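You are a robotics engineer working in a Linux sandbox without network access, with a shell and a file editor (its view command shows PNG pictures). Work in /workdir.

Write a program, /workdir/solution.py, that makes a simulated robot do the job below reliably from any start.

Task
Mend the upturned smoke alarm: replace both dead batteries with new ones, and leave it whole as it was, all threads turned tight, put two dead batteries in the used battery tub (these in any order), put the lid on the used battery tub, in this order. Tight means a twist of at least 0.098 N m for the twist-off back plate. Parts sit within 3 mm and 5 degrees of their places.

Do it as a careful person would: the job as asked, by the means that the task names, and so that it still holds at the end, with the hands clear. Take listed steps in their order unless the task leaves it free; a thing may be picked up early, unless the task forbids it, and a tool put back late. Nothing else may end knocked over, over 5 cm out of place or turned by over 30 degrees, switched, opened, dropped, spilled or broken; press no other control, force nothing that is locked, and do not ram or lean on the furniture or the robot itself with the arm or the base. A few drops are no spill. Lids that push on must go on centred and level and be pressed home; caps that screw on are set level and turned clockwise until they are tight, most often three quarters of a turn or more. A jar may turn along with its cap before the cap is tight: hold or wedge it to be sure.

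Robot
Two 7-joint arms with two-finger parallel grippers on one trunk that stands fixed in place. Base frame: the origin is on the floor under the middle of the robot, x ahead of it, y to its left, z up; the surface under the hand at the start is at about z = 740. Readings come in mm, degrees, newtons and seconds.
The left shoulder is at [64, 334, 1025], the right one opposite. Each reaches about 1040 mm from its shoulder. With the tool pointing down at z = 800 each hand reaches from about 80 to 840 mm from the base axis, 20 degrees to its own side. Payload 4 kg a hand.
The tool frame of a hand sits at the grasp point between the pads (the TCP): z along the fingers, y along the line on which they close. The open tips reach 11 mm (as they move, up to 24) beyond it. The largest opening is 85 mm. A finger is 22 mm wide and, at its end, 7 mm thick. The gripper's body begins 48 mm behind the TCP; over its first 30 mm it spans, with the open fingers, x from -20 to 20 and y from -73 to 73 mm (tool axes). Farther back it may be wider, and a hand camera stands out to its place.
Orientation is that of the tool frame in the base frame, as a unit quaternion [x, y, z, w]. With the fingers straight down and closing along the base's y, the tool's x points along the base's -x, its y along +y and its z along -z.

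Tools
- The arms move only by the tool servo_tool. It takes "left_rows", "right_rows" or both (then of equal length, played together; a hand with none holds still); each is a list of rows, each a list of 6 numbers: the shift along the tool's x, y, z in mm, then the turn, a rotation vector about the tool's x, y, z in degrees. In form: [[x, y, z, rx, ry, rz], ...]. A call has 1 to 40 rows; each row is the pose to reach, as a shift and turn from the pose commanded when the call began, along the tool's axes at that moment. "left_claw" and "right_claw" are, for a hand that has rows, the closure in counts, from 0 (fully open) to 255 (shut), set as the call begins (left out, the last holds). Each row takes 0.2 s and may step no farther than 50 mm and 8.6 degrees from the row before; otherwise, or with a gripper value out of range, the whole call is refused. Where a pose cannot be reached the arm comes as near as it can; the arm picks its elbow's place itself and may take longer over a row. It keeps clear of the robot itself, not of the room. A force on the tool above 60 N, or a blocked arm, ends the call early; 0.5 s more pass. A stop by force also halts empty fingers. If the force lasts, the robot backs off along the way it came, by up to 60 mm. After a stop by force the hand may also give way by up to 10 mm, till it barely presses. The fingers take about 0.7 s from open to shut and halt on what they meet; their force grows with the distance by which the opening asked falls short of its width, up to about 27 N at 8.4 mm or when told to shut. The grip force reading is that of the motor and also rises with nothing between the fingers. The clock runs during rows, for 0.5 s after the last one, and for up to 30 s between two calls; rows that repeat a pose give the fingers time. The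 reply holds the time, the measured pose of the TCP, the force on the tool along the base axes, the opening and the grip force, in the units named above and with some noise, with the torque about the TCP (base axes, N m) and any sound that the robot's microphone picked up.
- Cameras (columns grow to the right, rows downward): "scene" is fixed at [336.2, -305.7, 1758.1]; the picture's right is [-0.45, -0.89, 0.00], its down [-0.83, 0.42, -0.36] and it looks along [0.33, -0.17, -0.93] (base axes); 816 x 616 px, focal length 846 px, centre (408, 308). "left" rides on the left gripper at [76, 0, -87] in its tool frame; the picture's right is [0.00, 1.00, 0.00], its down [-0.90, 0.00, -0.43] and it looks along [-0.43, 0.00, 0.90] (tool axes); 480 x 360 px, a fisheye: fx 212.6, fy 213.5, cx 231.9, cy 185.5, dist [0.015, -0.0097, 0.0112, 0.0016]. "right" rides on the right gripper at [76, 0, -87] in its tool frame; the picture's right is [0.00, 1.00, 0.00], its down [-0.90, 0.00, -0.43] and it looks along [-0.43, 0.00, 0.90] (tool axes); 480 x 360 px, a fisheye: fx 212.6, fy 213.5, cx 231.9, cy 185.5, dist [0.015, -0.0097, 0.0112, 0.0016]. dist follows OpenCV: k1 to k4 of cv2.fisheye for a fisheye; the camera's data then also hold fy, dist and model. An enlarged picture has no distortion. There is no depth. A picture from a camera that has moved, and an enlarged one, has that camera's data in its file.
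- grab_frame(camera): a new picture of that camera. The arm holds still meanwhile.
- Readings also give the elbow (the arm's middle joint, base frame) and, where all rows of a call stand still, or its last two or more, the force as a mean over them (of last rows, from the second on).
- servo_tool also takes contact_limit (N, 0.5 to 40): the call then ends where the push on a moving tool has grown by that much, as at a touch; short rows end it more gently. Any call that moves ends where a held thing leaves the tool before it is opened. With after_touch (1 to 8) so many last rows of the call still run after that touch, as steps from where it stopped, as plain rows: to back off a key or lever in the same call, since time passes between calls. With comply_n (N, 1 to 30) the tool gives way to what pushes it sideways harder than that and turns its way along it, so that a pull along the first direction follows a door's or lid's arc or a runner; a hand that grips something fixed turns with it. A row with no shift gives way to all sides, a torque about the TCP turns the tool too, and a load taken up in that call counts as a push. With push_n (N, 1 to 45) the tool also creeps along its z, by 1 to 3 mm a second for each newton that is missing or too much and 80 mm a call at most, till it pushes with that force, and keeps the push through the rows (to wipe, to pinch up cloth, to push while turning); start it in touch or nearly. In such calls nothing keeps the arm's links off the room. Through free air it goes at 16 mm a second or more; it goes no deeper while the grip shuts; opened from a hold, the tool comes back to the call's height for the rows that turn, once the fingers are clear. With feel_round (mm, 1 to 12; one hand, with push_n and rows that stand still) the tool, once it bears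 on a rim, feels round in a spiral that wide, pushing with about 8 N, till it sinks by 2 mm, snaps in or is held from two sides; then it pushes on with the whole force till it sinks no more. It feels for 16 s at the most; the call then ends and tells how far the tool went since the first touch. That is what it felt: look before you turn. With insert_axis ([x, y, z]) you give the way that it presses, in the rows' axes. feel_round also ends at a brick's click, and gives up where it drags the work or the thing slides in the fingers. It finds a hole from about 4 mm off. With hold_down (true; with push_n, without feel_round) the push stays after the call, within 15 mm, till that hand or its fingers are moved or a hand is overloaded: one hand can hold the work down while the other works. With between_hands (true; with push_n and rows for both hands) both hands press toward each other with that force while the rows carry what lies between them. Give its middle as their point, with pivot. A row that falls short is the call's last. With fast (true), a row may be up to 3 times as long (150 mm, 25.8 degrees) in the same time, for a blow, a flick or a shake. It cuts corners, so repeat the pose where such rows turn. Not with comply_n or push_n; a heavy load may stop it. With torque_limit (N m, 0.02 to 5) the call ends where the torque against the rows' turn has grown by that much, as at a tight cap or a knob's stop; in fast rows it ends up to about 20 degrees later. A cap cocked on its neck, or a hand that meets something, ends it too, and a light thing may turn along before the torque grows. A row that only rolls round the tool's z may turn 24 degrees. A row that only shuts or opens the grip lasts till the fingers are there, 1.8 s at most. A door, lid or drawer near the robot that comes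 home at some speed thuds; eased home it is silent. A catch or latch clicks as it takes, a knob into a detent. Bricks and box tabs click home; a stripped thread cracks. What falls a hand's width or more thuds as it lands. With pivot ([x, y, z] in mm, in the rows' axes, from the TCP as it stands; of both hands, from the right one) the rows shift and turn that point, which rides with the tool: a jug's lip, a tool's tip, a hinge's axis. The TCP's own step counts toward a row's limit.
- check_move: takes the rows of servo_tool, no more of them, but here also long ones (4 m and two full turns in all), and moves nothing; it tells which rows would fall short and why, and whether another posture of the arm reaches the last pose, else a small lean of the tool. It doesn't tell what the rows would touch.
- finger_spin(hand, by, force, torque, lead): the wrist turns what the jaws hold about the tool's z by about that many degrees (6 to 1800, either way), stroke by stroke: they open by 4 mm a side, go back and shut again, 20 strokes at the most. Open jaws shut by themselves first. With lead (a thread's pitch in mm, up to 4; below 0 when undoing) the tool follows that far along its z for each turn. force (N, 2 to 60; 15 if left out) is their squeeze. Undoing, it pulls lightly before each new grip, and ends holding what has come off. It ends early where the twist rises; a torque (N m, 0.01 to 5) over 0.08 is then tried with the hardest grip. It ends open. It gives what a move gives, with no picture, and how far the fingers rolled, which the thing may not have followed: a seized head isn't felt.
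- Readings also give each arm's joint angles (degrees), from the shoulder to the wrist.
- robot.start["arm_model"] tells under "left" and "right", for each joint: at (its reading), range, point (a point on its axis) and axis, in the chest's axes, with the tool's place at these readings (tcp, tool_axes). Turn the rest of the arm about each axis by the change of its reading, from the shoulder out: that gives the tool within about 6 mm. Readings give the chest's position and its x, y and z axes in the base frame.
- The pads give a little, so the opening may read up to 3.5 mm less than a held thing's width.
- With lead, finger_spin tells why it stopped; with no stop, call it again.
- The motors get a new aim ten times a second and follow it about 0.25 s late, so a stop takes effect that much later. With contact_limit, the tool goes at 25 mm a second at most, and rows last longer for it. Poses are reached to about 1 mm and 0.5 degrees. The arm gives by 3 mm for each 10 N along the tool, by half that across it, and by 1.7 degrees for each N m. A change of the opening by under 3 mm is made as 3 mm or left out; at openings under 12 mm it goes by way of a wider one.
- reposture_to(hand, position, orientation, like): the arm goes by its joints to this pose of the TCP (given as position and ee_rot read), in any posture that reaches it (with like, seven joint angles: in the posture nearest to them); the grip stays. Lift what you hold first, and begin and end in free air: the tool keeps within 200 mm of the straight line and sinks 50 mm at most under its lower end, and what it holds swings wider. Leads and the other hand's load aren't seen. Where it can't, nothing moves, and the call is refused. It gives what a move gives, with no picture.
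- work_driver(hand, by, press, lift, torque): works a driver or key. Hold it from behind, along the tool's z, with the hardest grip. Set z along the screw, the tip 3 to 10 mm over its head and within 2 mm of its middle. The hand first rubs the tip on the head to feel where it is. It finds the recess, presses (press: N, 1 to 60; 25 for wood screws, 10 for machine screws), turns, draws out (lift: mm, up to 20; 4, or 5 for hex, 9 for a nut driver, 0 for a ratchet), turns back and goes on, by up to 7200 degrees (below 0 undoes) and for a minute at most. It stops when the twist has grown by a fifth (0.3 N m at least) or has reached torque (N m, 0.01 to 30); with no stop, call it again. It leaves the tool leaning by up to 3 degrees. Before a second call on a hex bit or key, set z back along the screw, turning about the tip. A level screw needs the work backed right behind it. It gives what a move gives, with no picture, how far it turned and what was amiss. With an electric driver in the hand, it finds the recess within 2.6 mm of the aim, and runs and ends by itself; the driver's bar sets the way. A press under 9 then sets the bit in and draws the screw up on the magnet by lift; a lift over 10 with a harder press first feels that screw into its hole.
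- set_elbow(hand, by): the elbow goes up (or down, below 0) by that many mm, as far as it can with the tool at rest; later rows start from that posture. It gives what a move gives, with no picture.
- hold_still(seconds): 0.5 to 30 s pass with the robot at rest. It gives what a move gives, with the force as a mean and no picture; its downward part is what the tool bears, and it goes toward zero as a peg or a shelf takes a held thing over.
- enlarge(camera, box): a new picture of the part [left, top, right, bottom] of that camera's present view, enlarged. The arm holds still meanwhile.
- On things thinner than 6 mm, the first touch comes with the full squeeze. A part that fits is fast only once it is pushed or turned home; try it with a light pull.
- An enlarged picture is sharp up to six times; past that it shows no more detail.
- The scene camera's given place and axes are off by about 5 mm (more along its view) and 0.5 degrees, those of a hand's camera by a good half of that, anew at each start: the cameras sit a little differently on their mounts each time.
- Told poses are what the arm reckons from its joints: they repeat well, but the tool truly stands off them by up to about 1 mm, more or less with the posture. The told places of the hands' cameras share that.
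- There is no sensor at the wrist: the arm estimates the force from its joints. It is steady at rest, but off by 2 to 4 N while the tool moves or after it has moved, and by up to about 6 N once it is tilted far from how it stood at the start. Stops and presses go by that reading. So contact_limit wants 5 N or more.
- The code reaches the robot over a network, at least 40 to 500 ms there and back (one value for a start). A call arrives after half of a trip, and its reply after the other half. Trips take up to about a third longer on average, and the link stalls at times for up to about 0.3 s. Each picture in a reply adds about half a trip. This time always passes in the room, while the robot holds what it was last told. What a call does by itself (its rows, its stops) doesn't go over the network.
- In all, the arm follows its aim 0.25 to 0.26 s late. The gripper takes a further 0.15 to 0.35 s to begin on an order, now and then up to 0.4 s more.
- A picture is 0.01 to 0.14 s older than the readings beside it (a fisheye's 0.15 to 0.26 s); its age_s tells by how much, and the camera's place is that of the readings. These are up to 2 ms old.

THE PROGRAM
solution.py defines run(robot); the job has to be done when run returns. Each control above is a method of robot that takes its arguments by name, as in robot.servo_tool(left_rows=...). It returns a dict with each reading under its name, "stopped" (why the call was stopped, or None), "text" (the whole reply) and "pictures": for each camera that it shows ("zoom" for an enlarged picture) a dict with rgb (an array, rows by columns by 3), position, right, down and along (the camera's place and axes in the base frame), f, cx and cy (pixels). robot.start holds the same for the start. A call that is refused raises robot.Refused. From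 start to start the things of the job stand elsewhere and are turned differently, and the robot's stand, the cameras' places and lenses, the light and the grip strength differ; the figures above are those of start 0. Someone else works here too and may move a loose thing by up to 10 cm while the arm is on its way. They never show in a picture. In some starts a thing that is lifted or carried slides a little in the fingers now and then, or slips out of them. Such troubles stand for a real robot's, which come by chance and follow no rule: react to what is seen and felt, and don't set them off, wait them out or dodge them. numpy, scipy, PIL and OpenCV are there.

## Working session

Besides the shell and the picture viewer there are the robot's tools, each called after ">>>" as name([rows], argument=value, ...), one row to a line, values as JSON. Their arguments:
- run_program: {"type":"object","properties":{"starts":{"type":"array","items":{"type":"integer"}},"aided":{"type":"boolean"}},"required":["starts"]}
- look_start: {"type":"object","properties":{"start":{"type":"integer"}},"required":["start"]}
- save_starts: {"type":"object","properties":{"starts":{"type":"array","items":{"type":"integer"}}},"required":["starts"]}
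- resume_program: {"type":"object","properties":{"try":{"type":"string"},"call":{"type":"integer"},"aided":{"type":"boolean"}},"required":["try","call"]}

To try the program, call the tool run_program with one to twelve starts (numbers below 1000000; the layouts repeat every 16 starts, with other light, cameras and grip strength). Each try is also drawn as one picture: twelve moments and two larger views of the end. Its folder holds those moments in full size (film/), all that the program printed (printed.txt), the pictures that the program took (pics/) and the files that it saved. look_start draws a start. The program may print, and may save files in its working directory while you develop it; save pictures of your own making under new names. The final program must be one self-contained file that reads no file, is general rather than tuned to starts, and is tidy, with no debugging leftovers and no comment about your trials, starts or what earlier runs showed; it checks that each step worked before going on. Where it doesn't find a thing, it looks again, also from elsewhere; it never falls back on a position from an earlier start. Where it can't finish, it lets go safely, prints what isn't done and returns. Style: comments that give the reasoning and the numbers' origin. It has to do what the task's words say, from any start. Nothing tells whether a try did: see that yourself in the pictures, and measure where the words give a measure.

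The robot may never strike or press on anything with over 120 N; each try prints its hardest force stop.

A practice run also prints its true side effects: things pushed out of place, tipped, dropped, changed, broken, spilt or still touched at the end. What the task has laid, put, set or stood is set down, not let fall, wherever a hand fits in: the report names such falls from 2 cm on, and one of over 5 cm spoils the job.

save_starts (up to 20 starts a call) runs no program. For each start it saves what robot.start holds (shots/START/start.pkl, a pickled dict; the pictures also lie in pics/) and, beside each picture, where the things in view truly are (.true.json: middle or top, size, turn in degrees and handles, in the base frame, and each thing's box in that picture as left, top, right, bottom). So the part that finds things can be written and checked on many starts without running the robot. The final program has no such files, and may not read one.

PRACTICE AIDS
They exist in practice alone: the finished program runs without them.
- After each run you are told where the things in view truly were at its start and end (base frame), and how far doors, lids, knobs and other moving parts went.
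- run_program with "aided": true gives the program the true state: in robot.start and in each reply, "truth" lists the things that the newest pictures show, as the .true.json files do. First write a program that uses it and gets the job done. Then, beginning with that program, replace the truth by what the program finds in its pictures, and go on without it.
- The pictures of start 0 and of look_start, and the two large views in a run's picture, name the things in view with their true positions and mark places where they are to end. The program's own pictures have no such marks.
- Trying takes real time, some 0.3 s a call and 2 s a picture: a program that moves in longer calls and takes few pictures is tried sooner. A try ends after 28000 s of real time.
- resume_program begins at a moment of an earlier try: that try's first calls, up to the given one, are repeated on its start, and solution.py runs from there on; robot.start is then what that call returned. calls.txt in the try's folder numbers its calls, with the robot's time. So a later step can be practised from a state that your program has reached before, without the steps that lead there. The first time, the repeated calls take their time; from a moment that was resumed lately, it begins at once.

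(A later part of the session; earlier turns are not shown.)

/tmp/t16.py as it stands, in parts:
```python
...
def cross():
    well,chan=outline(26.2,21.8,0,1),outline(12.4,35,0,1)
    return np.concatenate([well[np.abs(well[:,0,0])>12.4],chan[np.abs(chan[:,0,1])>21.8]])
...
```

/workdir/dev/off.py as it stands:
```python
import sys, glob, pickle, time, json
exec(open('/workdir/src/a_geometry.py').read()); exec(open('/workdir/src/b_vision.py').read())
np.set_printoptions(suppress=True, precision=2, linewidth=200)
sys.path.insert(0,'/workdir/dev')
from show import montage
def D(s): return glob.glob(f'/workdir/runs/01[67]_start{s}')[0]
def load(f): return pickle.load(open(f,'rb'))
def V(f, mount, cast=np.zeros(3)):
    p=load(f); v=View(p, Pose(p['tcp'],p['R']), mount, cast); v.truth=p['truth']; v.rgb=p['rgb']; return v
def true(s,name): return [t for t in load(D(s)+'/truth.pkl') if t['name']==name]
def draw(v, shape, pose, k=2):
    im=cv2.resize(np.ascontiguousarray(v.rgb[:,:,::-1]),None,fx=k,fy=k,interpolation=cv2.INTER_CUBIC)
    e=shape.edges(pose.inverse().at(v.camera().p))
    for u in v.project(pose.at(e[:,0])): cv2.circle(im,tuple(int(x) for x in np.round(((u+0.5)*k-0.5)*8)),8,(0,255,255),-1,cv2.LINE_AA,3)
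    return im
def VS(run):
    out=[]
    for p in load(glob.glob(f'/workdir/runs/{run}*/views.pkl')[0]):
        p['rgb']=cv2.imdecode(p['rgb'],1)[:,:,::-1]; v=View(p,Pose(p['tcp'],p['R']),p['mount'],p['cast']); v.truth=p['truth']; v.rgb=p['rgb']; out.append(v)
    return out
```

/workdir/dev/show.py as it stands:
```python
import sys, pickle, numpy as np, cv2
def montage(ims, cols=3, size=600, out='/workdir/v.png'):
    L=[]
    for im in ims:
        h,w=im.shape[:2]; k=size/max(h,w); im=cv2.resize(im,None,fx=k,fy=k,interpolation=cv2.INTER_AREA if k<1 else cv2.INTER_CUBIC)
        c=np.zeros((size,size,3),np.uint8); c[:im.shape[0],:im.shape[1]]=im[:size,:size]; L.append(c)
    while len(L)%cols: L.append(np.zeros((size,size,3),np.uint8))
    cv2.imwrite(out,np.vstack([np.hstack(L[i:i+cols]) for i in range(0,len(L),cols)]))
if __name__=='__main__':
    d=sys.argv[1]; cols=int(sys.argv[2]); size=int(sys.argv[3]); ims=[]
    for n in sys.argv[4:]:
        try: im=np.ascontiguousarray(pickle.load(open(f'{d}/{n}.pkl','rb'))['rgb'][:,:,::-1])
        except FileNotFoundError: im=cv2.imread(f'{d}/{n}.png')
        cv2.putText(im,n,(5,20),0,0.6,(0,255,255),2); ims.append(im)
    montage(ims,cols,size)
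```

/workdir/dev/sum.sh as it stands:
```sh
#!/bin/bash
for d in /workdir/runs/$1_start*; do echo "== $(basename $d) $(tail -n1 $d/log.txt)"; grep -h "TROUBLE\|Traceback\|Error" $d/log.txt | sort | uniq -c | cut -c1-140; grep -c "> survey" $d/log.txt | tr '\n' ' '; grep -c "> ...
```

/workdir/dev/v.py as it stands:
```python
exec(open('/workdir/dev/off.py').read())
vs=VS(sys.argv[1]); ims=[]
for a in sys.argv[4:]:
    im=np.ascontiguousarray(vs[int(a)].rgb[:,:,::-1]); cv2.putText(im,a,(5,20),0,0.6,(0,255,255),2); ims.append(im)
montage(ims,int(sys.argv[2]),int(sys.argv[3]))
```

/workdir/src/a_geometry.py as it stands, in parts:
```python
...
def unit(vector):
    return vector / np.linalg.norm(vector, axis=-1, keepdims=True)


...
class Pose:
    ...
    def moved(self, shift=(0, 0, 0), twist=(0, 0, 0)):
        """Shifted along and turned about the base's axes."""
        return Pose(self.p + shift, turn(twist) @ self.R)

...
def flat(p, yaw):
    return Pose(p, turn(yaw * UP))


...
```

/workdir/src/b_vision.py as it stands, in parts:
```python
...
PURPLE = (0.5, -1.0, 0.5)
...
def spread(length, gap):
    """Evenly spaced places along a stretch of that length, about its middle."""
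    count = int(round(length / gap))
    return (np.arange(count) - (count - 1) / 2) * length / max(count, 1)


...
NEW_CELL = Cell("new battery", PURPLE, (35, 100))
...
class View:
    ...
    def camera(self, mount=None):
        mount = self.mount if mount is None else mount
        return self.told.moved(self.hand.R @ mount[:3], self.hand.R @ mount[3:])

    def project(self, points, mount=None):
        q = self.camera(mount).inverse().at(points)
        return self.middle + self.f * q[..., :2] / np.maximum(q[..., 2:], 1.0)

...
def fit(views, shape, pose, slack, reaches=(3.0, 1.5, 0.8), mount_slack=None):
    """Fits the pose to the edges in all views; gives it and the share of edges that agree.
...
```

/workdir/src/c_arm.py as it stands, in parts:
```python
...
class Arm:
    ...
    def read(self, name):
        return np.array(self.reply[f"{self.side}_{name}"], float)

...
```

```bash
cd /workdir; dev/sum.sh 024; L=runs/024_start35/log.txt; a=$(grep -n "> fill_bay" $L | head -1 | cut -d: -f1); sed -n "$a,+14p" $L | cut -c1-120
```

```text
== 024_start34 END calls 260 views 54 real 362
1 23 0.03 0.07 13.73 -0.66 -0.73 3.59 2.56    table 739.76 
== 024_start35 END calls 721 views 351 real 625
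      7 <  fill_bay TROUBLE the new battery is nowhere to be seen
      7 <  locate TROUBLE the new battery is nowhere to be seen
15 96 -0.18 0.07 13.65    table 739.46 
== 024_start36 END calls 259 views 57 real 297
      1 <  fill_bay TROUBLE two pictures of the new battery don't agree
      1 <  locate TROUBLE two pictures of the new battery don't agree
1 24 0.19 0.04 13.67 0.03 0.02 0.15 1.45    table 738.96 
== 024_start37 END calls 274 views 67 real 332
1 28 0.61 0.20 14.22 -0.96 -0.99 0.48 1.67    table 739.56 
== 024_start38 END calls 362 views 99 real 422
      2 <  fill_bay TROUBLE the cell doesn't snap into its bay
3 34 -0.26 -0.09 14.09 -1.30 8.29 6.84 -3.20 -0.15 0.55 1.48    table 739.96 
== 024_start39 END calls 298 views 60 real 348
      2 <  fill_bay TROUBLE the cell doesn't snap into its bay
1 24 0.46 0.36 13.55 10.75 10.10 -2.02 -0.70 -1.08 0.35 1.15    table 739.96 
== 024_start40 END calls 356 views 101 real 395
      1 <  seat_plate TROUBLE it slipped out of the fingers
3 36 0.49 0.16 13.63 -1.06 -1.55 0.54 1.80    table 739.16 
== 024_start41 END calls 268 views 54 real 364
      1 <  fill_bay TROUBLE the new battery doesn't sit as it should in the fingers
      1 <  see_load TROUBLE the new battery doesn't sit as it should in the fingers
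1 23 0.49 0.10 13.51 -2.45 -1.43 -0.29 1.61    table 739.66 
> fill_bay 0
> locate new battery 26.00  [ 635.9 -421.5  782.6] y-89.4 l[0. 0.]
> inspect new battery [ 628. -617.  747.] y105.0 l[0. 0.] 
      #119 t200 r [ 605.  -529.4  849.5] y105.2 F [ 0.1 -0.1  0.2] Tz -0.1 op 44.9 {'right_claw': 120}  
      #120 view 29
      #121 t201 r [ 654.7 -517.2  849. ] y103.3 F [ 0.1 -0.4 -0.6] Tz -0.02 op 44.9 {'right_claw': 120}  
      #122 view 30
      #123 t203 r [ 606.1 -528.9  849.3] y103.3 F [ 1.  -0.1  0.2] Tz -0.03 op 44.9 {'right_claw': 120}  
      #124 view 31
> inspect new battery [ 674.5 -605.   747. ] y105.0 l[0. 0.] 
      #125 t204 r [ 651.  -518.2  849.9] y104.8 F [ 0.1 -0.8 -0.4] Tz 0.01 op 44.9 {'right_claw': 120}  
      #126 view 32
      #127 t206 r [ 606.6 -529.5  849.7] y103.3 F [ 1.6 -0.2  0.1] Tz 0.08 op 44.9 {'right_claw': 120}  
      #128 view 33
      #129 t207 r [ 655.7 -518.8  849.4] y103.3 F [ 0.1 -0.6  0. ] Tz -0.1 op 44.9 {'right_claw': 120}  
```

```bash
cd /workdir && for s in 38 39; do L=runs/024_start$s/log.txt; echo == $s; awk '/> fill_bay/{p=1} /> seat_plate/{p=0} p' $L | grep "held\|lower\|TROUBLE\|view\|> fill\|lay_as\|fit new battery 2\|press" | cut -c1-130; done
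```

```text
== 38
> fill_bay 0
      #119 view 29
      #121 view 30
      #123 view 31
      #125 view 32
      #127 view 33
      #129 view 34
      #131 view 35
      #133 view 36
      #135 view 37
      #137 view 38
      #139 view 39
      #141 view 40
      #143 view 41
      #145 view 42
      #147 view 43
      #149 view 44
      #151 view 45
      #153 view 46
      #155 view 47
      #157 view 48
      #159 view 49
      #161 view 50
      #163 view 51
      #164 view 52
      #166 view 53
      #167 view 54
      #169 view 55
      #170 view 56
      #172 view 57
      #174 view 58
      #176 view 59
      #178 view 60
      #180 view 61
      #182 view 62
      #184 view 63
      #185 view 64
      #187 view 65
      #188 view 66
      #190 view 67
      #191 view 68
      #193 view 69
      #195 view 70
    fit new battery 2 [ 736.8 -562.   750.1] y-85.3 l[0.9 0.1] q0.87  TRUE d=[ 0.8  1.  -0.9] dy=-0.3 tilt 0
   held [ -0.3   0.  -20.3] y180.0 l[ 0.  -0.2]  TRUE d=[ 0.5  1.  -0.9] dy=-0.2 tilt 0
      #203 view 71
   held [  0.4  -0.4 -20.9] y-180.0 l[-0.  -1.4]  TRUE d=[ 0.6  2.1 -1.9] dy=-0.3 tilt 5
> lower [ 686.7 -420.4  783.1] y-89.4 l[-0.  3.] 3
<  lower -1.30
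> press
<  press True
      #212 view 72
> fill_bay 1
      #214 view 73
      #216 view 74
      #218 view 75
    fit new battery 2 [ 785.4 -559.2  748.9] y94.7 l[-2.7 -0.2] q0.84  TRUE d=[ 0.4 -0.2 -2.1] dy=-0.3 tilt 0
   held [  0.3   0.  -21.2] y0.0 l[ 0.  -2.7]  TRUE d=[ 0.6 -0.2 -2. ] dy=-0.1 tilt 0
      #227 view 76
   held [  2.4   0.2 -22.1] y-0.0 l[ 0. -5.]  TRUE d=[ 0.2 -0.9 -3.3] dy=-0.4 tilt 26
> lower [ 715.  -419.4  783.1] y-89.2 l[ 0. -3.] 3
<  lower 8.29
<  fill_bay TROUBLE the cell doesn't snap into its bay
> fill_bay 1
      #235 view 77
   held [  3.    0.1 -23.3] y-0.0 l[ 0.  -6.1]  TRUE d=[ 0.7 -2.3 -4.6] dy=-0.3 tilt 26
> lower [ 715.3 -419.   783.1] y-89.2 l[ 0. -3.] 3
<  lower 6.84
<  fill_bay TROUBLE the cell doesn't snap into its bay
> lay_aside
      #243 view 78
> lower [ 630.9 -540.8  747. ] y90.0 l[0. 0.] 4
<  lower -3.20
> fill_bay 1
      #253 view 79
      #256 view 80
    fit new battery 2 [ 632.1 -543.2  747.2] y89.8 l[ 0.6 -0. ] q0.90  TRUE d=[ 0.1 -0.2  0.2] dy=-0.2 tilt 22
   held [  0.3   0.  -19.7] y180.0 l[0. 0.]  TRUE d=[ 0.2 -0.2  0.2] dy=-0.3 tilt 22
      #265 view 81
   held [  1.3  -0.3 -19.9] y-179.9 l[-0.  -0.1]  TRUE d=[ 0.9  1.1 -0.6] dy=0.1 tilt 24
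> lower [ 715.8 -418.5  783.1] y-89.4 l[ 0. -3.] 3
<  lower -0.15
> press
<  press True
      #274 view 82
== 39
> fill_bay 0
      #118 view 29
      #120 view 30
    fit new battery 2 [ 658.2 -624.7  750.1] y-92.1 l[ 0.4 -0. ] q0.85  TRUE d=[-0.8  0.3 -0.9] dy=-0.1 tilt 0
   held [  0.3   0.  -20.1] y180.0 l[ 0.  -0.3]  TRUE d=[-0.8  0.3 -0.9] dy=0.1 tilt 0
      #128 view 31
   held [  1.6  -0.4 -20.3] y-180.0 l[-0.  -1.8]  TRUE d=[-0.6  2.6 -3. ] dy=-0.2 tilt 7
> lower [ 636.4 -420.8  783.1] y-89.2 l[-0.  3.] 3
<  lower 10.75
<  fill_bay TROUBLE the cell doesn't snap into its bay
> fill_bay 0
      #136 view 32
   held [  0.9  -0.2 -21. ] y180.0 l[-0.  -1.1]  TRUE d=[-0.8  1.1 -2.4] dy=-0.2 tilt 7
> lower [ 635.6 -421.   783.1] y-89.4 l[-0.  3.] 3
<  lower 10.10
<  fill_bay TROUBLE the cell doesn't snap into its bay
> lay_aside
      #143 view 33
      #145 view 34
      #147 view 35
> lower [ 579.7 -298.8  747. ] y-90.0 l[0. 0.] 4
<  lower -2.02
> fill_bay 0
      #157 view 36
      #159 view 37
    fit new battery 2 [ 578.  -300.   746.6] y-90.0 l[ 0.2 -0. ] q0.90  TRUE d=[-1.   0.  -0.4] dy=-0.0 tilt 9
   held [ -0.1   0.  -19.8] y180.0 l[0.  0.1]  TRUE d=[-0.8  0.  -0.4] dy=0.2 tilt 9
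      #167 view 38
   held [  0.6  -0.  -20.4] y-180.0 l[-0. -1.]  TRUE d=[-0.1  1.4 -1.8] dy=0.3 tilt 4
> lower [ 635.7 -420.7  783.1] y-89.3 l[-0.  3.] 3
<  lower -0.70
> press
<  press True
      #180 view 39
> fill_bay 1
      #182 view 40
      #184 view 41
      #187 view 42
    fit new battery 2 [ 706.5 -627.4  749.8] y87.7 l[-0.7  0. ] q0.88  TRUE d=[-0.5 -0.4 -1.2] dy=-0.3 tilt 1
   held [ -0.    0.  -19.5] y180.0 l[ 0.  -0.2]  TRUE d=[-0.6 -0.4 -1.2] dy=-0.5 tilt 1
      #196 view 43
   held [ -0.6  -0.2 -19.6] y180.0 l[-0. -1.]  TRUE d=[ 0.3  1.4 -2. ] dy=0.3 tilt 4
> lower [ 665.  -420.4  783.1] y-89.5 l[ 0. -3.] 3
<  lower -1.08
> press
<  press True
      #213 view 44
```

```bash
cd /workdir && cat > /tmp/held.py <<'E'
exec(open('/workdir/dev/off.py').read())
import re
def held_cases(pats,name='new battery'):
    out=[]
    for pat in pats:
      for d in sorted(glob.glob(f'/workdir/runs/{pat}*')):
        L=open(d+'/log.txt').read().splitlines(); vs=None; cur=None; held=None
        for i,l in enumerate(L):
            if l.startswith('> grip'): cur=l; held=None
            if l.startswith('   held') and held is None:
                m=re.match(r'\s+held \[(.*?)\] y(\S+) l\[(.*?)\]',l); held=flat([float(x) for x in m[1].split()],float(m[2])).moved(twist=[float(x) for x in m[3].split()]+[0])
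            if l.startswith('> see_load') and name in cur:
                k=int(L[i+1].split()[-1]); vs=vs or VS(d.split('/')[-1]); out.append((d[-11:],k,vs[k],held))
    return out
E
cat > /tmp/t18.py <<'E'
exec(open('/tmp/held.py').read())
C=held_cases(['023','024']); pickle.dump([(a,b,dict(rgb=v.rgb,f=v.f,cx=v.middle[0]+.5,cy=v.middle[1]+.5,position=v.told.p,right=v.told.R[:,0],down=v.told.R[:,1],along=v.told.R[:,2]),v.hand.p,v.hand.R,v.mount,v.cast,v.truth,h.p,h.R) for a,b,v,h in C],open('/tmp/cells.pkl','wb'))
ims=[]
for a,k,v,h in C:
    p=v.hand*h; im=draw(v,NEW_CELL,p,3); u=(v.project(p.p)*3).astype(int)
    im=im[max(u[1]-300,0):u[1]+250,u[0]-110:u[0]+110].copy(); im=np.uint8(np.clip(im*1.6,0,255)); cv2.putText(im,a[-2:]+' %d'%k,(3,20),0,.7,(0,255,0),2); ims.append(cv2.resize(im,(200,500)))
while len(ims)%9: ims.append(ims[0]*0)
cv2.imwrite('/workdir/v.png',np.vstack([np.hstack(ims[i:i+9]) for i in range(0,len(ims),9)])); print(len(C))
E
python3 /tmp/t18.py
```

```text
23
```

View /workdir/v.png

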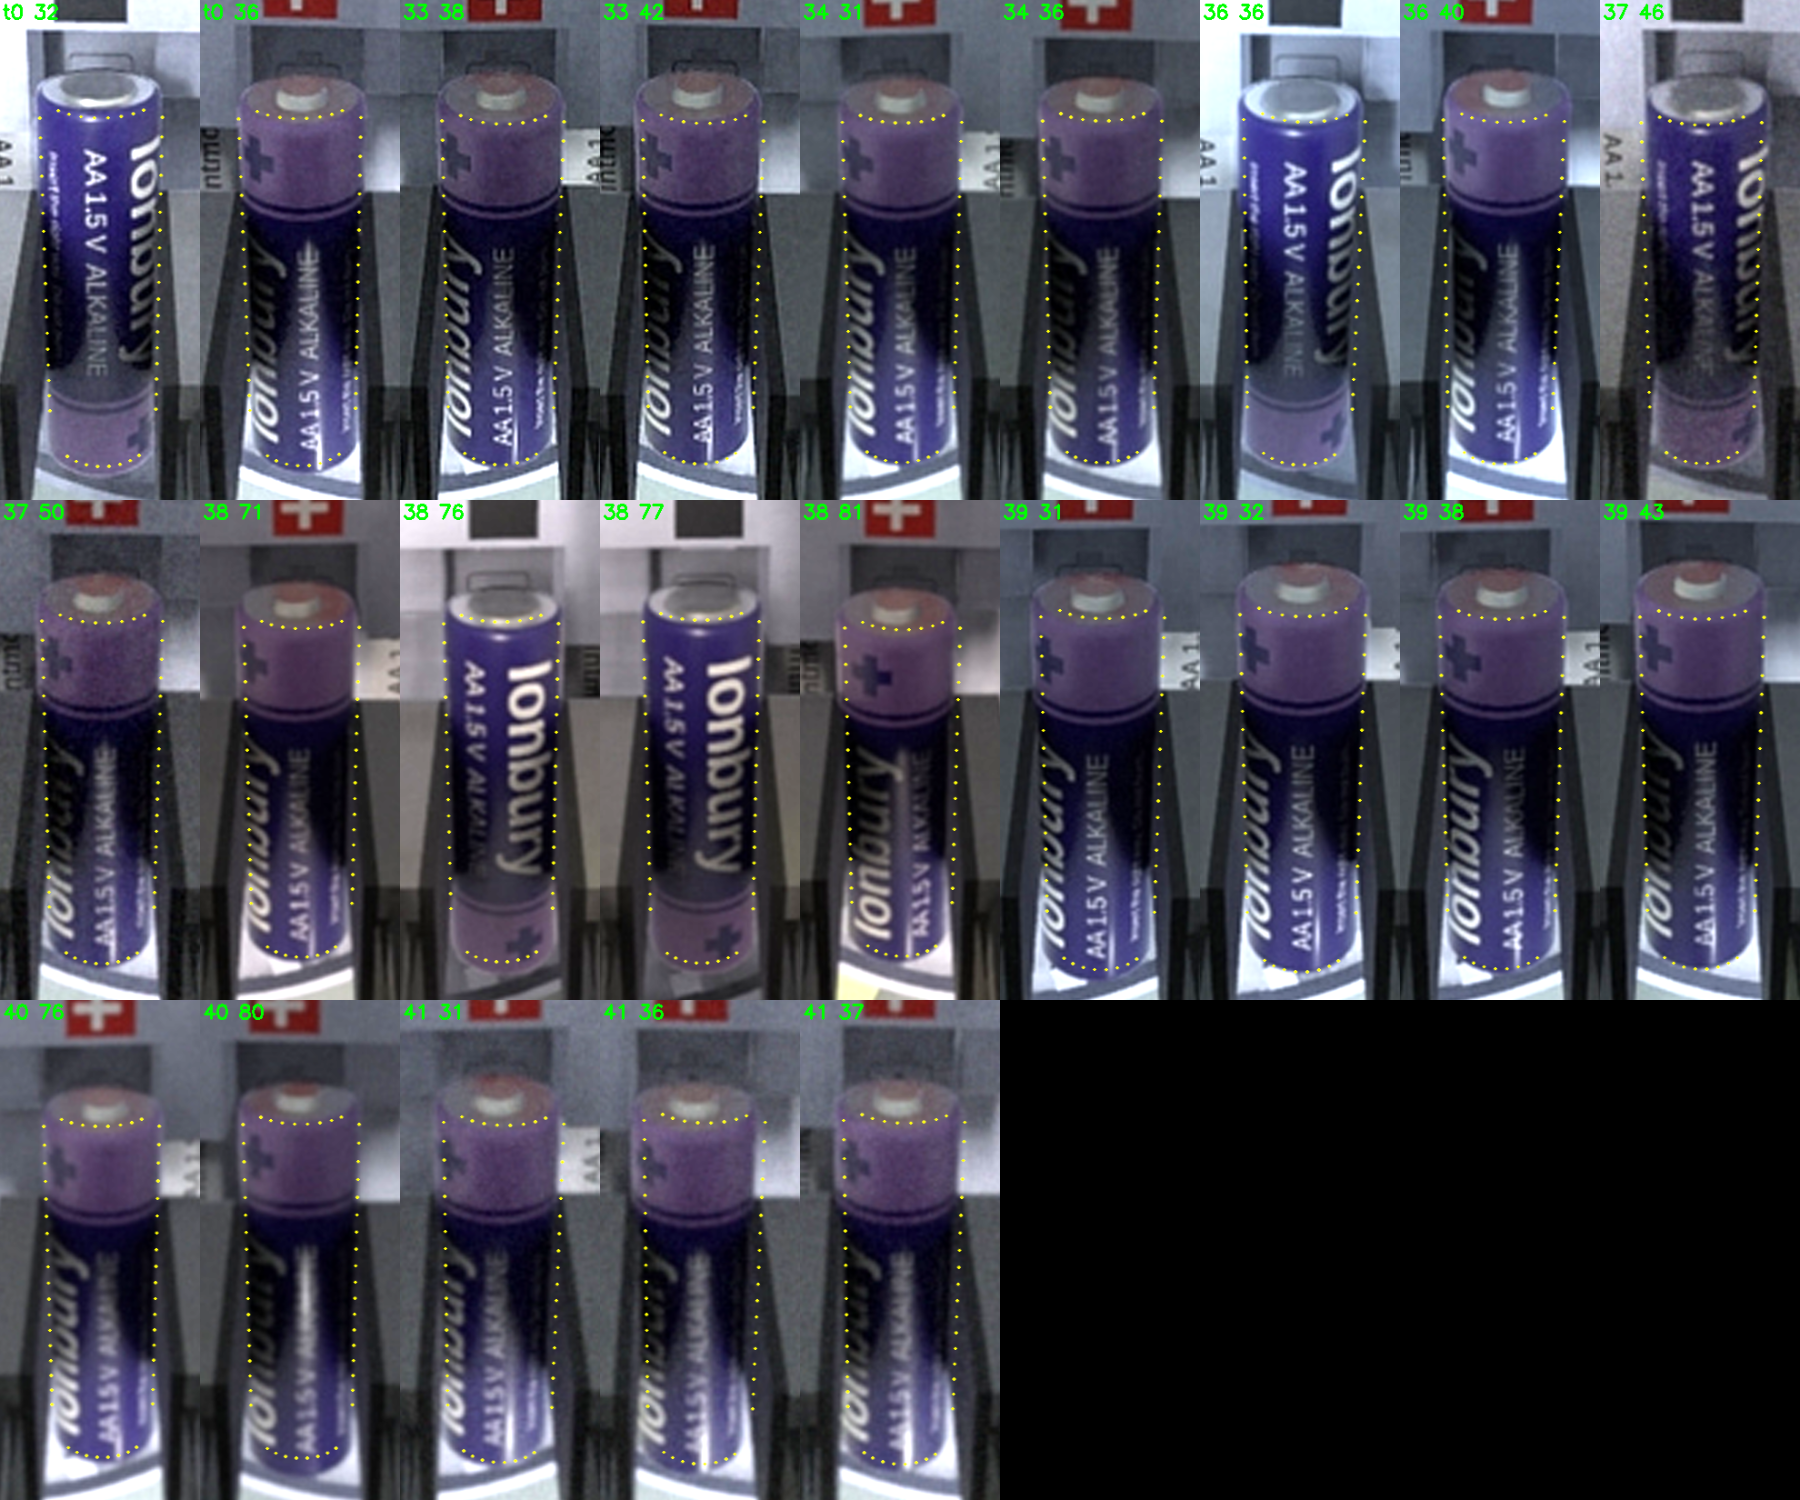

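```bash
cd /workdir && grep -h -B1 "fit new battery 2" runs/02[34]_*/log.txt | grep "battery 2" | cut -c22-120; L=runs/024_start36/log.txt; awk '/> fill_bay/{p=1} /> take_cell new/{if(p)exit} p' $L | cut -c1-130; awk '/> seat_plate/{p=1} /> lock_plate/{p=0} p' runs/024_start40/log.txt | cut -c1-190 | head -60
```

```text
 [ 702.8 -609.5  749.6] y126.7 l[-2.5 -1.9] q0.81  TRUE d=[ 0.8  0.5 -1.4] dy=-0.3 tilt 0
 [ 664.4 -637.2  749.6] y-53.3 l[-1.7 -1.3] q0.81  TRUE d=[ 0.4  0.8 -1.4] dy=-0.3 tilt 0
 [ 631.  -555.2  750.1] y82.5 l[-0.7  0.1] q0.91  TRUE d=[-0.  -0.2 -0.9] dy=-0.5 tilt 0
 [ 583.7 -547.9  750.6] y-97.4 l[ 0.6 -0.1] q0.87  TRUE d=[ 0.7  0.1 -0.4] dy=-0.4 tilt 0
 [ 685.8 -605.2  749.8] y73.3 l[-0.7  0.2] q0.86  TRUE d=[-0.2 -0.2 -1.2] dy=-0.7 tilt 0
 [ 640.2 -590.7  750.3] y-106.7 l[ 0.2 -0.1] q0.84  TRUE d=[ 0.2  0.3 -0.7] dy=-0.7 tilt 0
 [ 672.3 -583.3  748.4] y-88.3 l[-4.3 -0.1] q0.53  TRUE d=[-1.7 -0.3 -2.6] dy=-0.3 tilt 0
 [ 720.8 -581.7  749.3] y91.4 l[-0.1 -0. ] q0.68  TRUE d=[-1.2  0.3 -1.7] dy=-0.6 tilt 0
 [ 672.4 -582.   749.1] y-88.5 l[1.2 0. ] q0.77  TRUE d=[-1.6  1.  -1.9] dy=-0.5 tilt 0
 [ 672.5 -617.   749.5] y127.4 l[0.6 0.5] q0.78  TRUE d=[ 0.5  0.  -1.5] dy=-0.6 tilt 0
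 [ 634.3 -645.7  749.9] y-52.9 l[0.5 0.4] q0.86  TRUE d=[ 0.3  0.3 -1.1] dy=-0.9 tilt 0
 [ 736.8 -562.   750.1] y-85.3 l[0.9 0.1] q0.87  TRUE d=[ 0.8  1.  -0.9] dy=-0.3 tilt 0
 [ 785.4 -559.2  748.9] y94.7 l[-2.7 -0.2] q0.84  TRUE d=[ 0.4 -0.2 -2.1] dy=-0.3 tilt 0
 [ 632.1 -543.2  747.2] y89.8 l[ 0.6 -0. ] q0.90  TRUE d=[ 0.1 -0.2  0.2] dy=-0.2 tilt 22
 [ 658.2 -624.7  750.1] y-92.1 l[ 0.4 -0. ] q0.85  TRUE d=[-0.8  0.3 -0.9] dy=-0.1 tilt 0
 [ 578.  -300.   746.6] y-90.0 l[ 0.2 -0. ] q0.90  TRUE d=[-1.   0.  -0.4] dy=-0.0 tilt 9
 [ 706.5 -627.4  749.8] y87.7 l[-0.7  0. ] q0.88  TRUE d=[-0.5 -0.4 -1.2] dy=-0.3 tilt 1
 [ 574.4 -609.5  748.4] y79.7 l[-0.7  0.1] q0.83  TRUE d=[-0.6  0.5 -2.6] dy=-0.3 tilt 0
 [ 526.7 -600.6  747.8] y-100.4 l[-4.1  0.8] q0.73  TRUE d=[-0.3  1.4 -3.2] dy=-0.4 tilt 0
 [ 602.1 -551.   749.7] y-121.4 l[ 0.6 -0.4] q0.74  TRUE d=[ 1.1 -0.  -1.3] dy=-0.4 tilt 0
 [ 644.2 -577.   749.9] y58.5 l[-0.3  0.2] q0.81  TRUE d=[ 1.2  0.  -1.1] dy=-0.5 tilt 0
> fill_bay 0
> locate new battery 26.00  [ 634.8 -421.   782.1] y-89.4 l[0. 0.]
> inspect new battery [ 673.  -582.5  747. ] y91.0 l[0. 0.] 
      #118 t192 r [ 670.8 -493.   848.3] y91.0 F [-0.2 -0.8 -0.2] Tz 0.0 op 45.6 {'right_claw': 120}  
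      #119 view 29
      #120 t194 r [ 719.5 -492.3  848.7] y91.0 F [-0.4  0.2  0.4] Tz 0.01 op 45.6 {'right_claw': 120}  
      #121 view 30
      #122 t195 r [ 669.9 -492.9  848.9] y91.1 F [ 1.1 -0.3  0.1] Tz 0.14 op 45.6 {'right_claw': 120}  
      #123 view 31
<  inspect ( [ 671.7 -583.8  746. ] y91.0 l[0. 0.])
    fit new battery 1 [ 672.  -583.5  746. ] y91.3 l[0. 0.] q0.73  TRUE d=[-2.  -0.5 -5. ] dy=179.3 tilt 0
      #124 t197 r [ 671.9 -583.   848.7] y91.1 F [ 0.3 -0.7 -0.6] Tz 0.04 op 26.4 {'right_claw': 176}  
      #125 view 32
    fit new battery 2 [ 672.3 -583.3  748.4] y-88.3 l[-4.3 -0.1] q0.53  TRUE d=[-1.7 -0.3 -2.6] dy=-0.3 tilt 0
<  locate TROUBLE two pictures of the new battery don't agree
<  fill_bay TROUBLE two pictures of the new battery don't agree
> withdraw
> bay_is_filled 0
<  bay_is_filled False
> fill_bay 0
> locate new battery 26.00  [ 634.8 -421.   782.1] y-89.4 l[0. 0.]
> inspect new battery [ 672.  -583.5  746. ] y-88.7 l[0. 0.] 
      #126 t200 r [ 670.4 -493.5  849.5] y91.2 F [ 1.  -1.2 -0.4] Tz -0.03 op 45.6 {'right_claw': 120}  
      #127 view 33
      #128 t201 r [ 719.6 -492.1  848.8] y91.1 F [ 0.5 -1.  -0.9] Tz 0.09 op 45.6 {'right_claw': 120}  
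      #129 view 34
<  inspect ( [ 720.1 -582.2  746. ] y91.0 l[0. 0.])
    fit new battery 1 [ 720.4 -582.3  746. ] y91.3 l[0. 0.] q0.80  TRUE d=[-1.6 -0.3 -5. ] dy=-0.7 tilt 0
      #130 t203 r [ 720.2 -582.6  849.4] y91.1 F [ 0.1 -1.2 -0.1] Tz 0.02 op 26.4 {'right_claw': 176}  
      #131 view 35
    fit new battery 2 [ 720.8 -581.7  749.3] y91.4 l[-0.1 -0. ] q0.68  TRUE d=[-1.2  0.3 -1.7] dy=-0.6 tilt 0
<  locate [ 720.8 -581.7  749.3] y91.4 l[-0.1 -0. ]
> seat_plate
> locate back plate 63.00
> inspect back plate [ 510.  -419.2  744.2] y-89.6 l[0. 0.] 
      #259 t383 r [ 509.  -329.5  849.3] y90.5 F [-1.   2.8 -0.9] Tz -0.02 op 45.2 {'right_claw': 120}  
      #260 view 82
<  inspect ( [ 510.  -419.2  744.2] y90.6 l[0. 0.])
    fit back plate 1 [ 509.9 -419.2  744.2] y90.7 l[0. 0.] q0.66  TRUE d=[-0.1  0.8  0.2] dy=-179.3 tilt 0
      #261 t385 r [ 509.8 -420.   849.2] y90.5 F [0.1 0.4 0. ] Tz -0.04 op 63.2 {'right_claw': 66}  
      #262 view 83
    fit back plate 2 [ 510.2 -419.   744.5] y-89.8 l[-0.2  0.7] q0.72  TRUE d=[0.2 1.  0.5] dy=0.2 tilt 0
<  locate [ 510.2 -419.   744.5] y-89.8 l[-0.2  0.7]
> grip back plate [ 510.2 -419.   744.5] y-89.8 l[-0.2  0.7] [ 650.4 -419.3  795.2] y-60.4 l[0. 0.]
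      #263 t389 r [ 510.3 -418.7  849.3] y90.5 F [-0.4  1.1 -1.2] Tz -0.07 op 63.2 {'right_claw': 66}  
      #264 t390 r [ 510.5 -418.6  780. ] y90.5 F [-1.  -0.3 -0.9] Tz -0.03 op 63.2   
> feel [ 510.2 -419.   761.6] y90.2 l[0. 0.] 2.00
      #265 t393 r [ 510.3 -419.1  761.7] y90.0 F [0.9 0.  0.7] Tz 0.12 op 63.2 {'contact_limit': 6}  
<  feel 0.06
      #266 t395 r [ 510.3 -419.2  761.9] y90.0 F [0.6 0.  0.6] Tz 0.09 op 54.1 {'right_claw': 255}  
   held [  0.3   0.  -17.4] y180.0 l[ 0.  -0.3]  TRUE d=[0.3 1.  0.5] dy=0.0 tilt 0
      #267 t397 r [ 510.5 -419.8  849.3] y90.0 F [-0.4  1.4 -0.8] Tz -0.15 op 54.1   
      #268 t399 r [ 650.6 -419.9  849.1] y119.5 F [-1.3  0.5 -0.4] Tz -0.16 op 38.1  (right hand): the held thing left the tool; the comma 
<  seat_plate TROUBLE it slipped out of the fingers
> withdraw
> plate_is_seated
> locate back plate 63.00
> inspect back plate [ 650.5 -419.7  831.7] y-60.5 l[0.2 0.1] 
      #269 t400 r [ 606.  -341.2  849.1] y119.5 F [ 0.7 -0.8 -0.6] Tz -0.14 op 45.2 {'right_claw': 120}  
      #270 view 84
<  inspect ( [ 645.3 -423.6  795.2] y118.5 l[0. 0.])
    fit back plate 1 [ 645.2 -423.7  795.2] y119.1 l[0. 0.] q0.88  TRUE d=[ 0.2  0.3 -3.8] dy=-179.9 tilt 2
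      #271 t403 r [ 645.2 -424.   849.1] y119.0 F [-0.7  1.2 -1.2] Tz -0.14 op 63.2 {'right_claw': 66}  
      #272 view 85
    fit back plate 2 [ 644.9 -422.9  798.7] y-60.8 l[ 1. -3.] q0.92  TRUE d=[-0.1  1.1 -0.3] dy=0.2 tilt 2
<  locate [ 644.9 -422.9  798.7] y-60.8 l[ 1. -3.]
<  plate_is_seated False
> seat_plate
> locate back plate 63.00
> inspect back plate [ 644.9 -422.9  798.7] y-60.8 l[ 1. -3.] 
      #273 t407 r [ 601.  -344.   849.7] y119.1 F [-0.1  0.2 -0.9] Tz -0.05 op 45.2 {'right_claw': 120}  
      #274 view 86
<  inspect ( [ 644.9 -424.2  795.2] y118.5 l[0. 0.])
    fit back plate 1 [ 645.1 -423.7  795.2] y119.1 l[0. 0.] q0.41  TRUE d=[ 0.1  0.3 -3.8] dy=-179.9 tilt 2
      #275 t409 r [ 645.5 -424.   848.8] y119.2 F [-0.7  2.3 -0.2] Tz -0.2 op 63.2 {'right_claw': 66}  
      #276 view 87
    fit back plate 2 [ 645.  -422.9  799.4] y-60.8 l[-0.3 -1.7] q0.62  TRUE d=[-0.   1.1  0.4] dy=0.2 tilt 2
<  locate [ 645.  -422.9  799.4] y-60.8 l[-0.3 -1.7]
> grip back plate [ 645.  -422.9  799.4] y-60.8 l[-0.3 -1.7] [ 650.4 -419.3  795.2] y-60.4 l[0. 0.]
      #277 t412 r [ 645.1 -422.7  848.9] y119.2 F [-1.6  1.7 -0.3] Tz -0.22 op 63.2 {'right_claw': 66}  
      #278 t414 r [ 644.5 -423.   834.8] y119.1 F [0.9 0.1 0.4] Tz -0.08 op 63.2   
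> feel [ 645.  -422.9  816.5] y119.2 l[0. 0.] 2.00
      #279 t416 r [ 645.  -422.8  816.8] y119.2 F [-0.7 -0.2  0.6] Tz -0.02 op 63.2 {'contact_limit': 6}  
<  feel 0.28
      #280 t418 r [ 645.1 -422.9  817. ] y119.1 F [-0.6 -0.2  0.7] Tz -0.01 op 54.1 {'right_claw': 255}  
   held [  0.1   0.  -17.6] y180.0 l[ 0.  -0.1]  TRUE d=[0.1 1.2 0.4] dy=0.1 tilt 2
      #281 t420 r [ 645.  -422.   849.3] y119.2 F [-0.5  0.5 -1.2] Tz -0.14 op 54.1   
      #282 t421 r [ 650.4 -419.6  849.2] y119.7 F [ 0.8  0.8 -1.7] Tz -0.1 op 54.1   
      #283 t422 r [ 650.4 -419.2  824.9] y119.7 F [-0.6  0.7  0.6] Tz -0.19 op 54.1   
> see_load
      #284 view 88
    fit back plate 1 [ 650.6 -419.3  806.7] y-60.3 l[-0.3 -0.3] q0.96  TRUE d=[-0.4  0.7 -0.3] dy=0.7 tilt 2
```

```bash
cd /workdir && cat > /tmp/t19.py <<'E'
exec(open('dev/off.py').read())
vs=VS('024_start36'); p=flat([672.3,-582.6,750],-88.3)
ims=[]
for i in (31,32):
    v=vs[i]; im=draw(v,NEW_CELL,p,4); u=(v.project(p.p)*4).astype(int); h=int(v.f/np.linalg.norm(v.camera().p-p.p)*36*4)
    ims.append(cv2.resize(im[max(u[1]-h,0):u[1]+h,max(u[0]-h,0):u[0]+h],(600,600)))
    t=v.log@np.float32(PURPLE); t=cv2.resize(cv2.cvtColor(np.uint8(np.clip(t*300+60,0,255)),cv2.COLOR_GRAY2BGR),None,fx=4,fy=4)
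    ims.append(cv2.resize(t[max(u[1]-h,0):u[1]+h,max(u[0]-h,0):u[0]+h],(600,600)))
montage(ims,4,480)
E
python3 /tmp/t19.py
```

```text
(no output)
```

View /workdir/v.png

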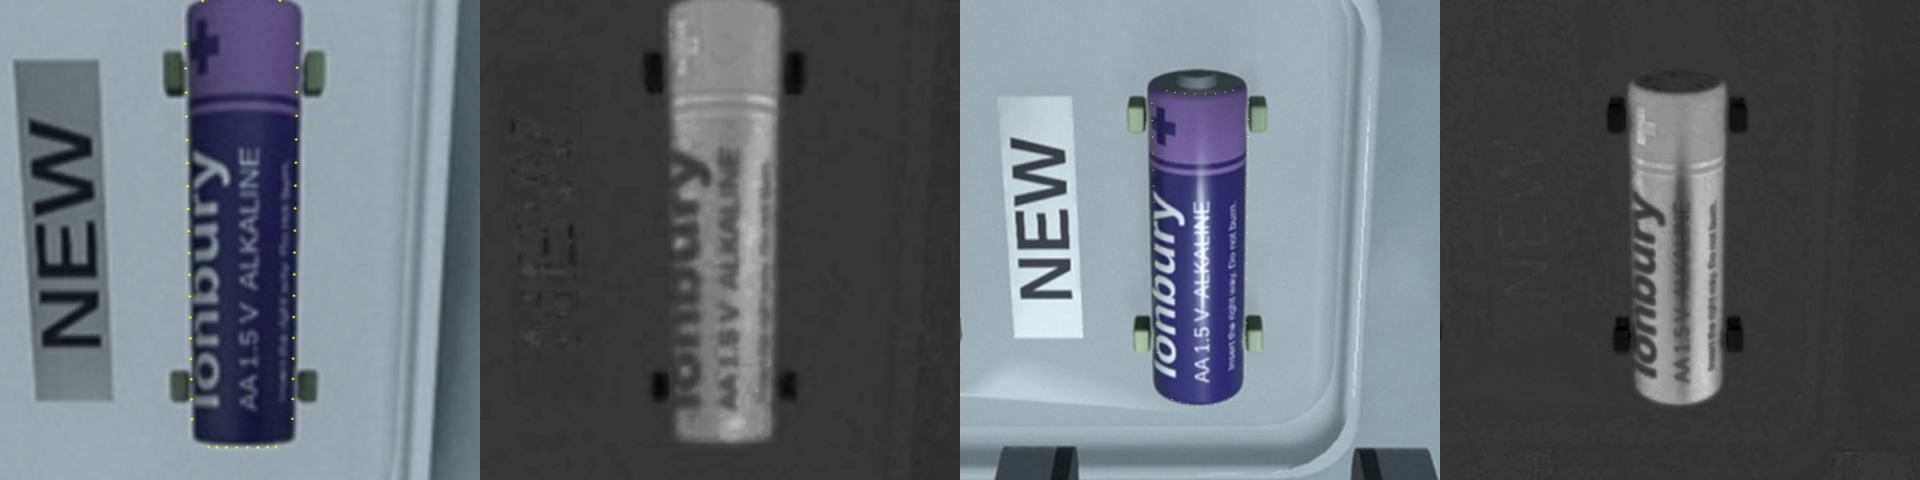

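```bash
cd /workdir && python3 dev/v.py 024_start36 4 480 29 30 31 32; python3 - <<'E'
exec(open('/workdir/dev/off.py').read())
vs=VS('024_start36')
for i in (29,31,32,16,17): print(vs[i].rgb.shape,vs[i].f,vs[i].middle,vs[i].project(np.array([672.3,-582.6,750])),vs[i].told.R[:,2])
E
```

```text
(480, 480, 3) 379.9 [242.1 496.3] [244.58 279.95] [-0.01  0.43 -0.9 ]
(480, 480, 3) 385.0 [239.  499.7] [240.05 280.59] [-0.01  0.43 -0.9 ]
(480, 480, 3) 913.6 [238.8 304.4] [237.62 258.77] [-0.01  0.43 -0.9 ]
(480, 480, 3) 386.7 [237.7 167.7] [ 505.13 -290.12] [-0.25  0.35 -0.9 ]
(480, 480, 3) 312.5 [239.1 446.5] [-312.11 -373.82] [ 0.    0.43 -0.9 ]
```

View /workdir/v.png

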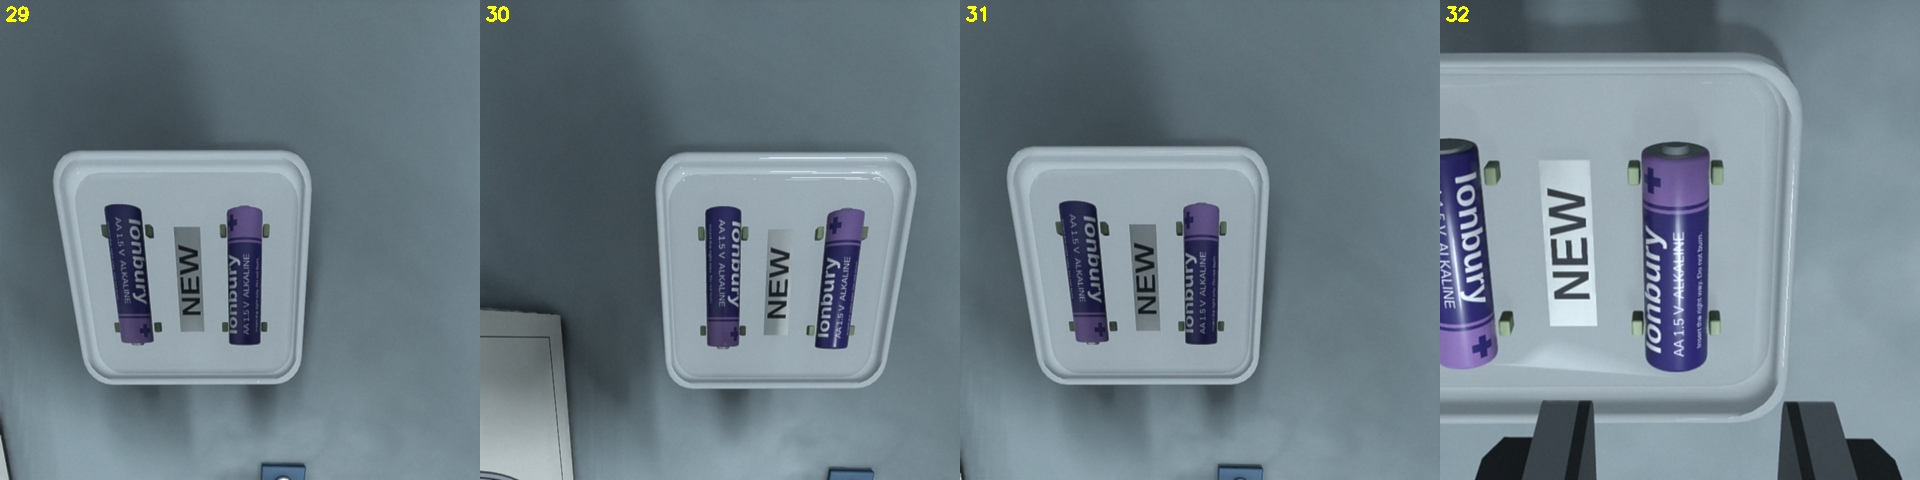

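```bash
cd /workdir && cat > /tmp/t20.py <<'E'
exec(open('dev/off.py').read())
import re
pairs=[]
for d in sorted(glob.glob('runs/02[34]_*')):
    L=open(d+'/log.txt').read().splitlines(); vs=None; last=[]
    tab=[float(l.split()[1]) for l in L if l.startswith('   table')][0]
    for l in L:
        if ' view ' in l: last.append(int(l.split()[-1]))
        m=re.match(r'\s+fit new battery 2 \[(.*?)\] y(\S+)',l)
        if m:
            vs=vs or VS(d.split('/')[-1]); p=np.array([float(x) for x in m[1].split()]); z=tab+(11 if p[2]-tab>8 else 7)
            pairs.append(([vs[last[-2]],vs[last[-1]]],flat([p[0],p[1],z],float(m[2]))))
vs=VS('021'); five=(vs[15:20],flat([583.6,-548,750.9],-97.4))
def mk(L,Re,Rf):
    class C(Cell):
        def edges(self, eye):
            along = np.array([1.0, 0.0, 0.0]); toward = unit(eye * [0, 1, 1]); across = np.cross(toward, along); rows = []
            for side in (-1, 1):
                for s in spread(45, 2.5): rows.append([s * along + side * Rf * across, -side * across, along])
                for a in np.radians(spread(100, 12)):
                    out = np.cos(a) * toward + np.sin(a) * across
                    rows.append([side * L * along + Re * out, -side * along, np.cross(along, out)])
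            return np.array(rows)
    return C('n',PURPLE,(35,100))
print(len(pairs))
for L,Re,Rf in ((24.5,6.6,6.9),(24.5,6.6,7.0),(24.3,6.6,7.0),(24.3,6.2,7.0),(24.5,6.2,7.0),(24.3,5.8,7.0),(24.1,6.2,7.0),(24.3,6.2,7.1)):
    S=mk(L,Re,Rf); R=[]
    for v,p in pairs:
        r,q=fit(v,S,p,[3,3,3,0,4,3]); R.append([q,r.p[2]-p.p[2],r.tilt])
    r,q=fit(five[0],S,five[1],[3,3,3,0,4,3])
    R=np.array(R); print(L,Re,Rf,R.mean(0),R.std(0),R.min(0),'five',round(q,2),r.p)
E
python3 /tmp/t20.py
```

```text
21
24.5 6.6 6.9 [ 0.81 -0.71  0.52] [0.08 0.51 0.32] [ 0.55 -1.92  0.03] five 0.88 [ 583.59 -547.99  750.54]
24.5 6.6 7.0 [ 0.8  -0.75  0.54] [0.08 0.53 0.32] [ 0.57 -2.06  0.05] five 0.83 [ 583.62 -548.01  750.43]
24.3 6.6 7.0 [ 0.82 -0.43  1.32] [0.07 0.52 0.51] [ 0.61 -1.63  0.62] five 0.79 [ 583.62 -548.09  750.6 ]
24.3 6.2 7.0 [0.81 0.01 1.31] [0.07 0.52 0.51] [ 0.65 -1.17  0.58] five 0.79 [ 583.61 -548.1   750.88]
24.5 6.2 7.0 [ 0.8  -0.3   0.55] [0.08 0.54 0.33] [ 0.54 -1.58  0.02] five 0.84 [ 583.62 -548.04  750.69]
24.3 5.8 7.0 [0.81 0.46 1.31] [0.07 0.53 0.53] [ 0.64 -0.74  0.5 ] five 0.78 [ 583.62 -548.11  751.09]
24.1 6.2 7.0 [0.78 0.33 2.13] [0.06 0.54 0.62] [ 0.66 -0.88  1.12] five 0.75 [ 583.63 -548.09  751.17]
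24.3 6.2 7.1 [ 0.78 -0.03  1.32] [0.07 0.55 0.53] [ 0.65 -1.26  0.64] five 0.73 [ 583.67 -548.12  750.75]
```

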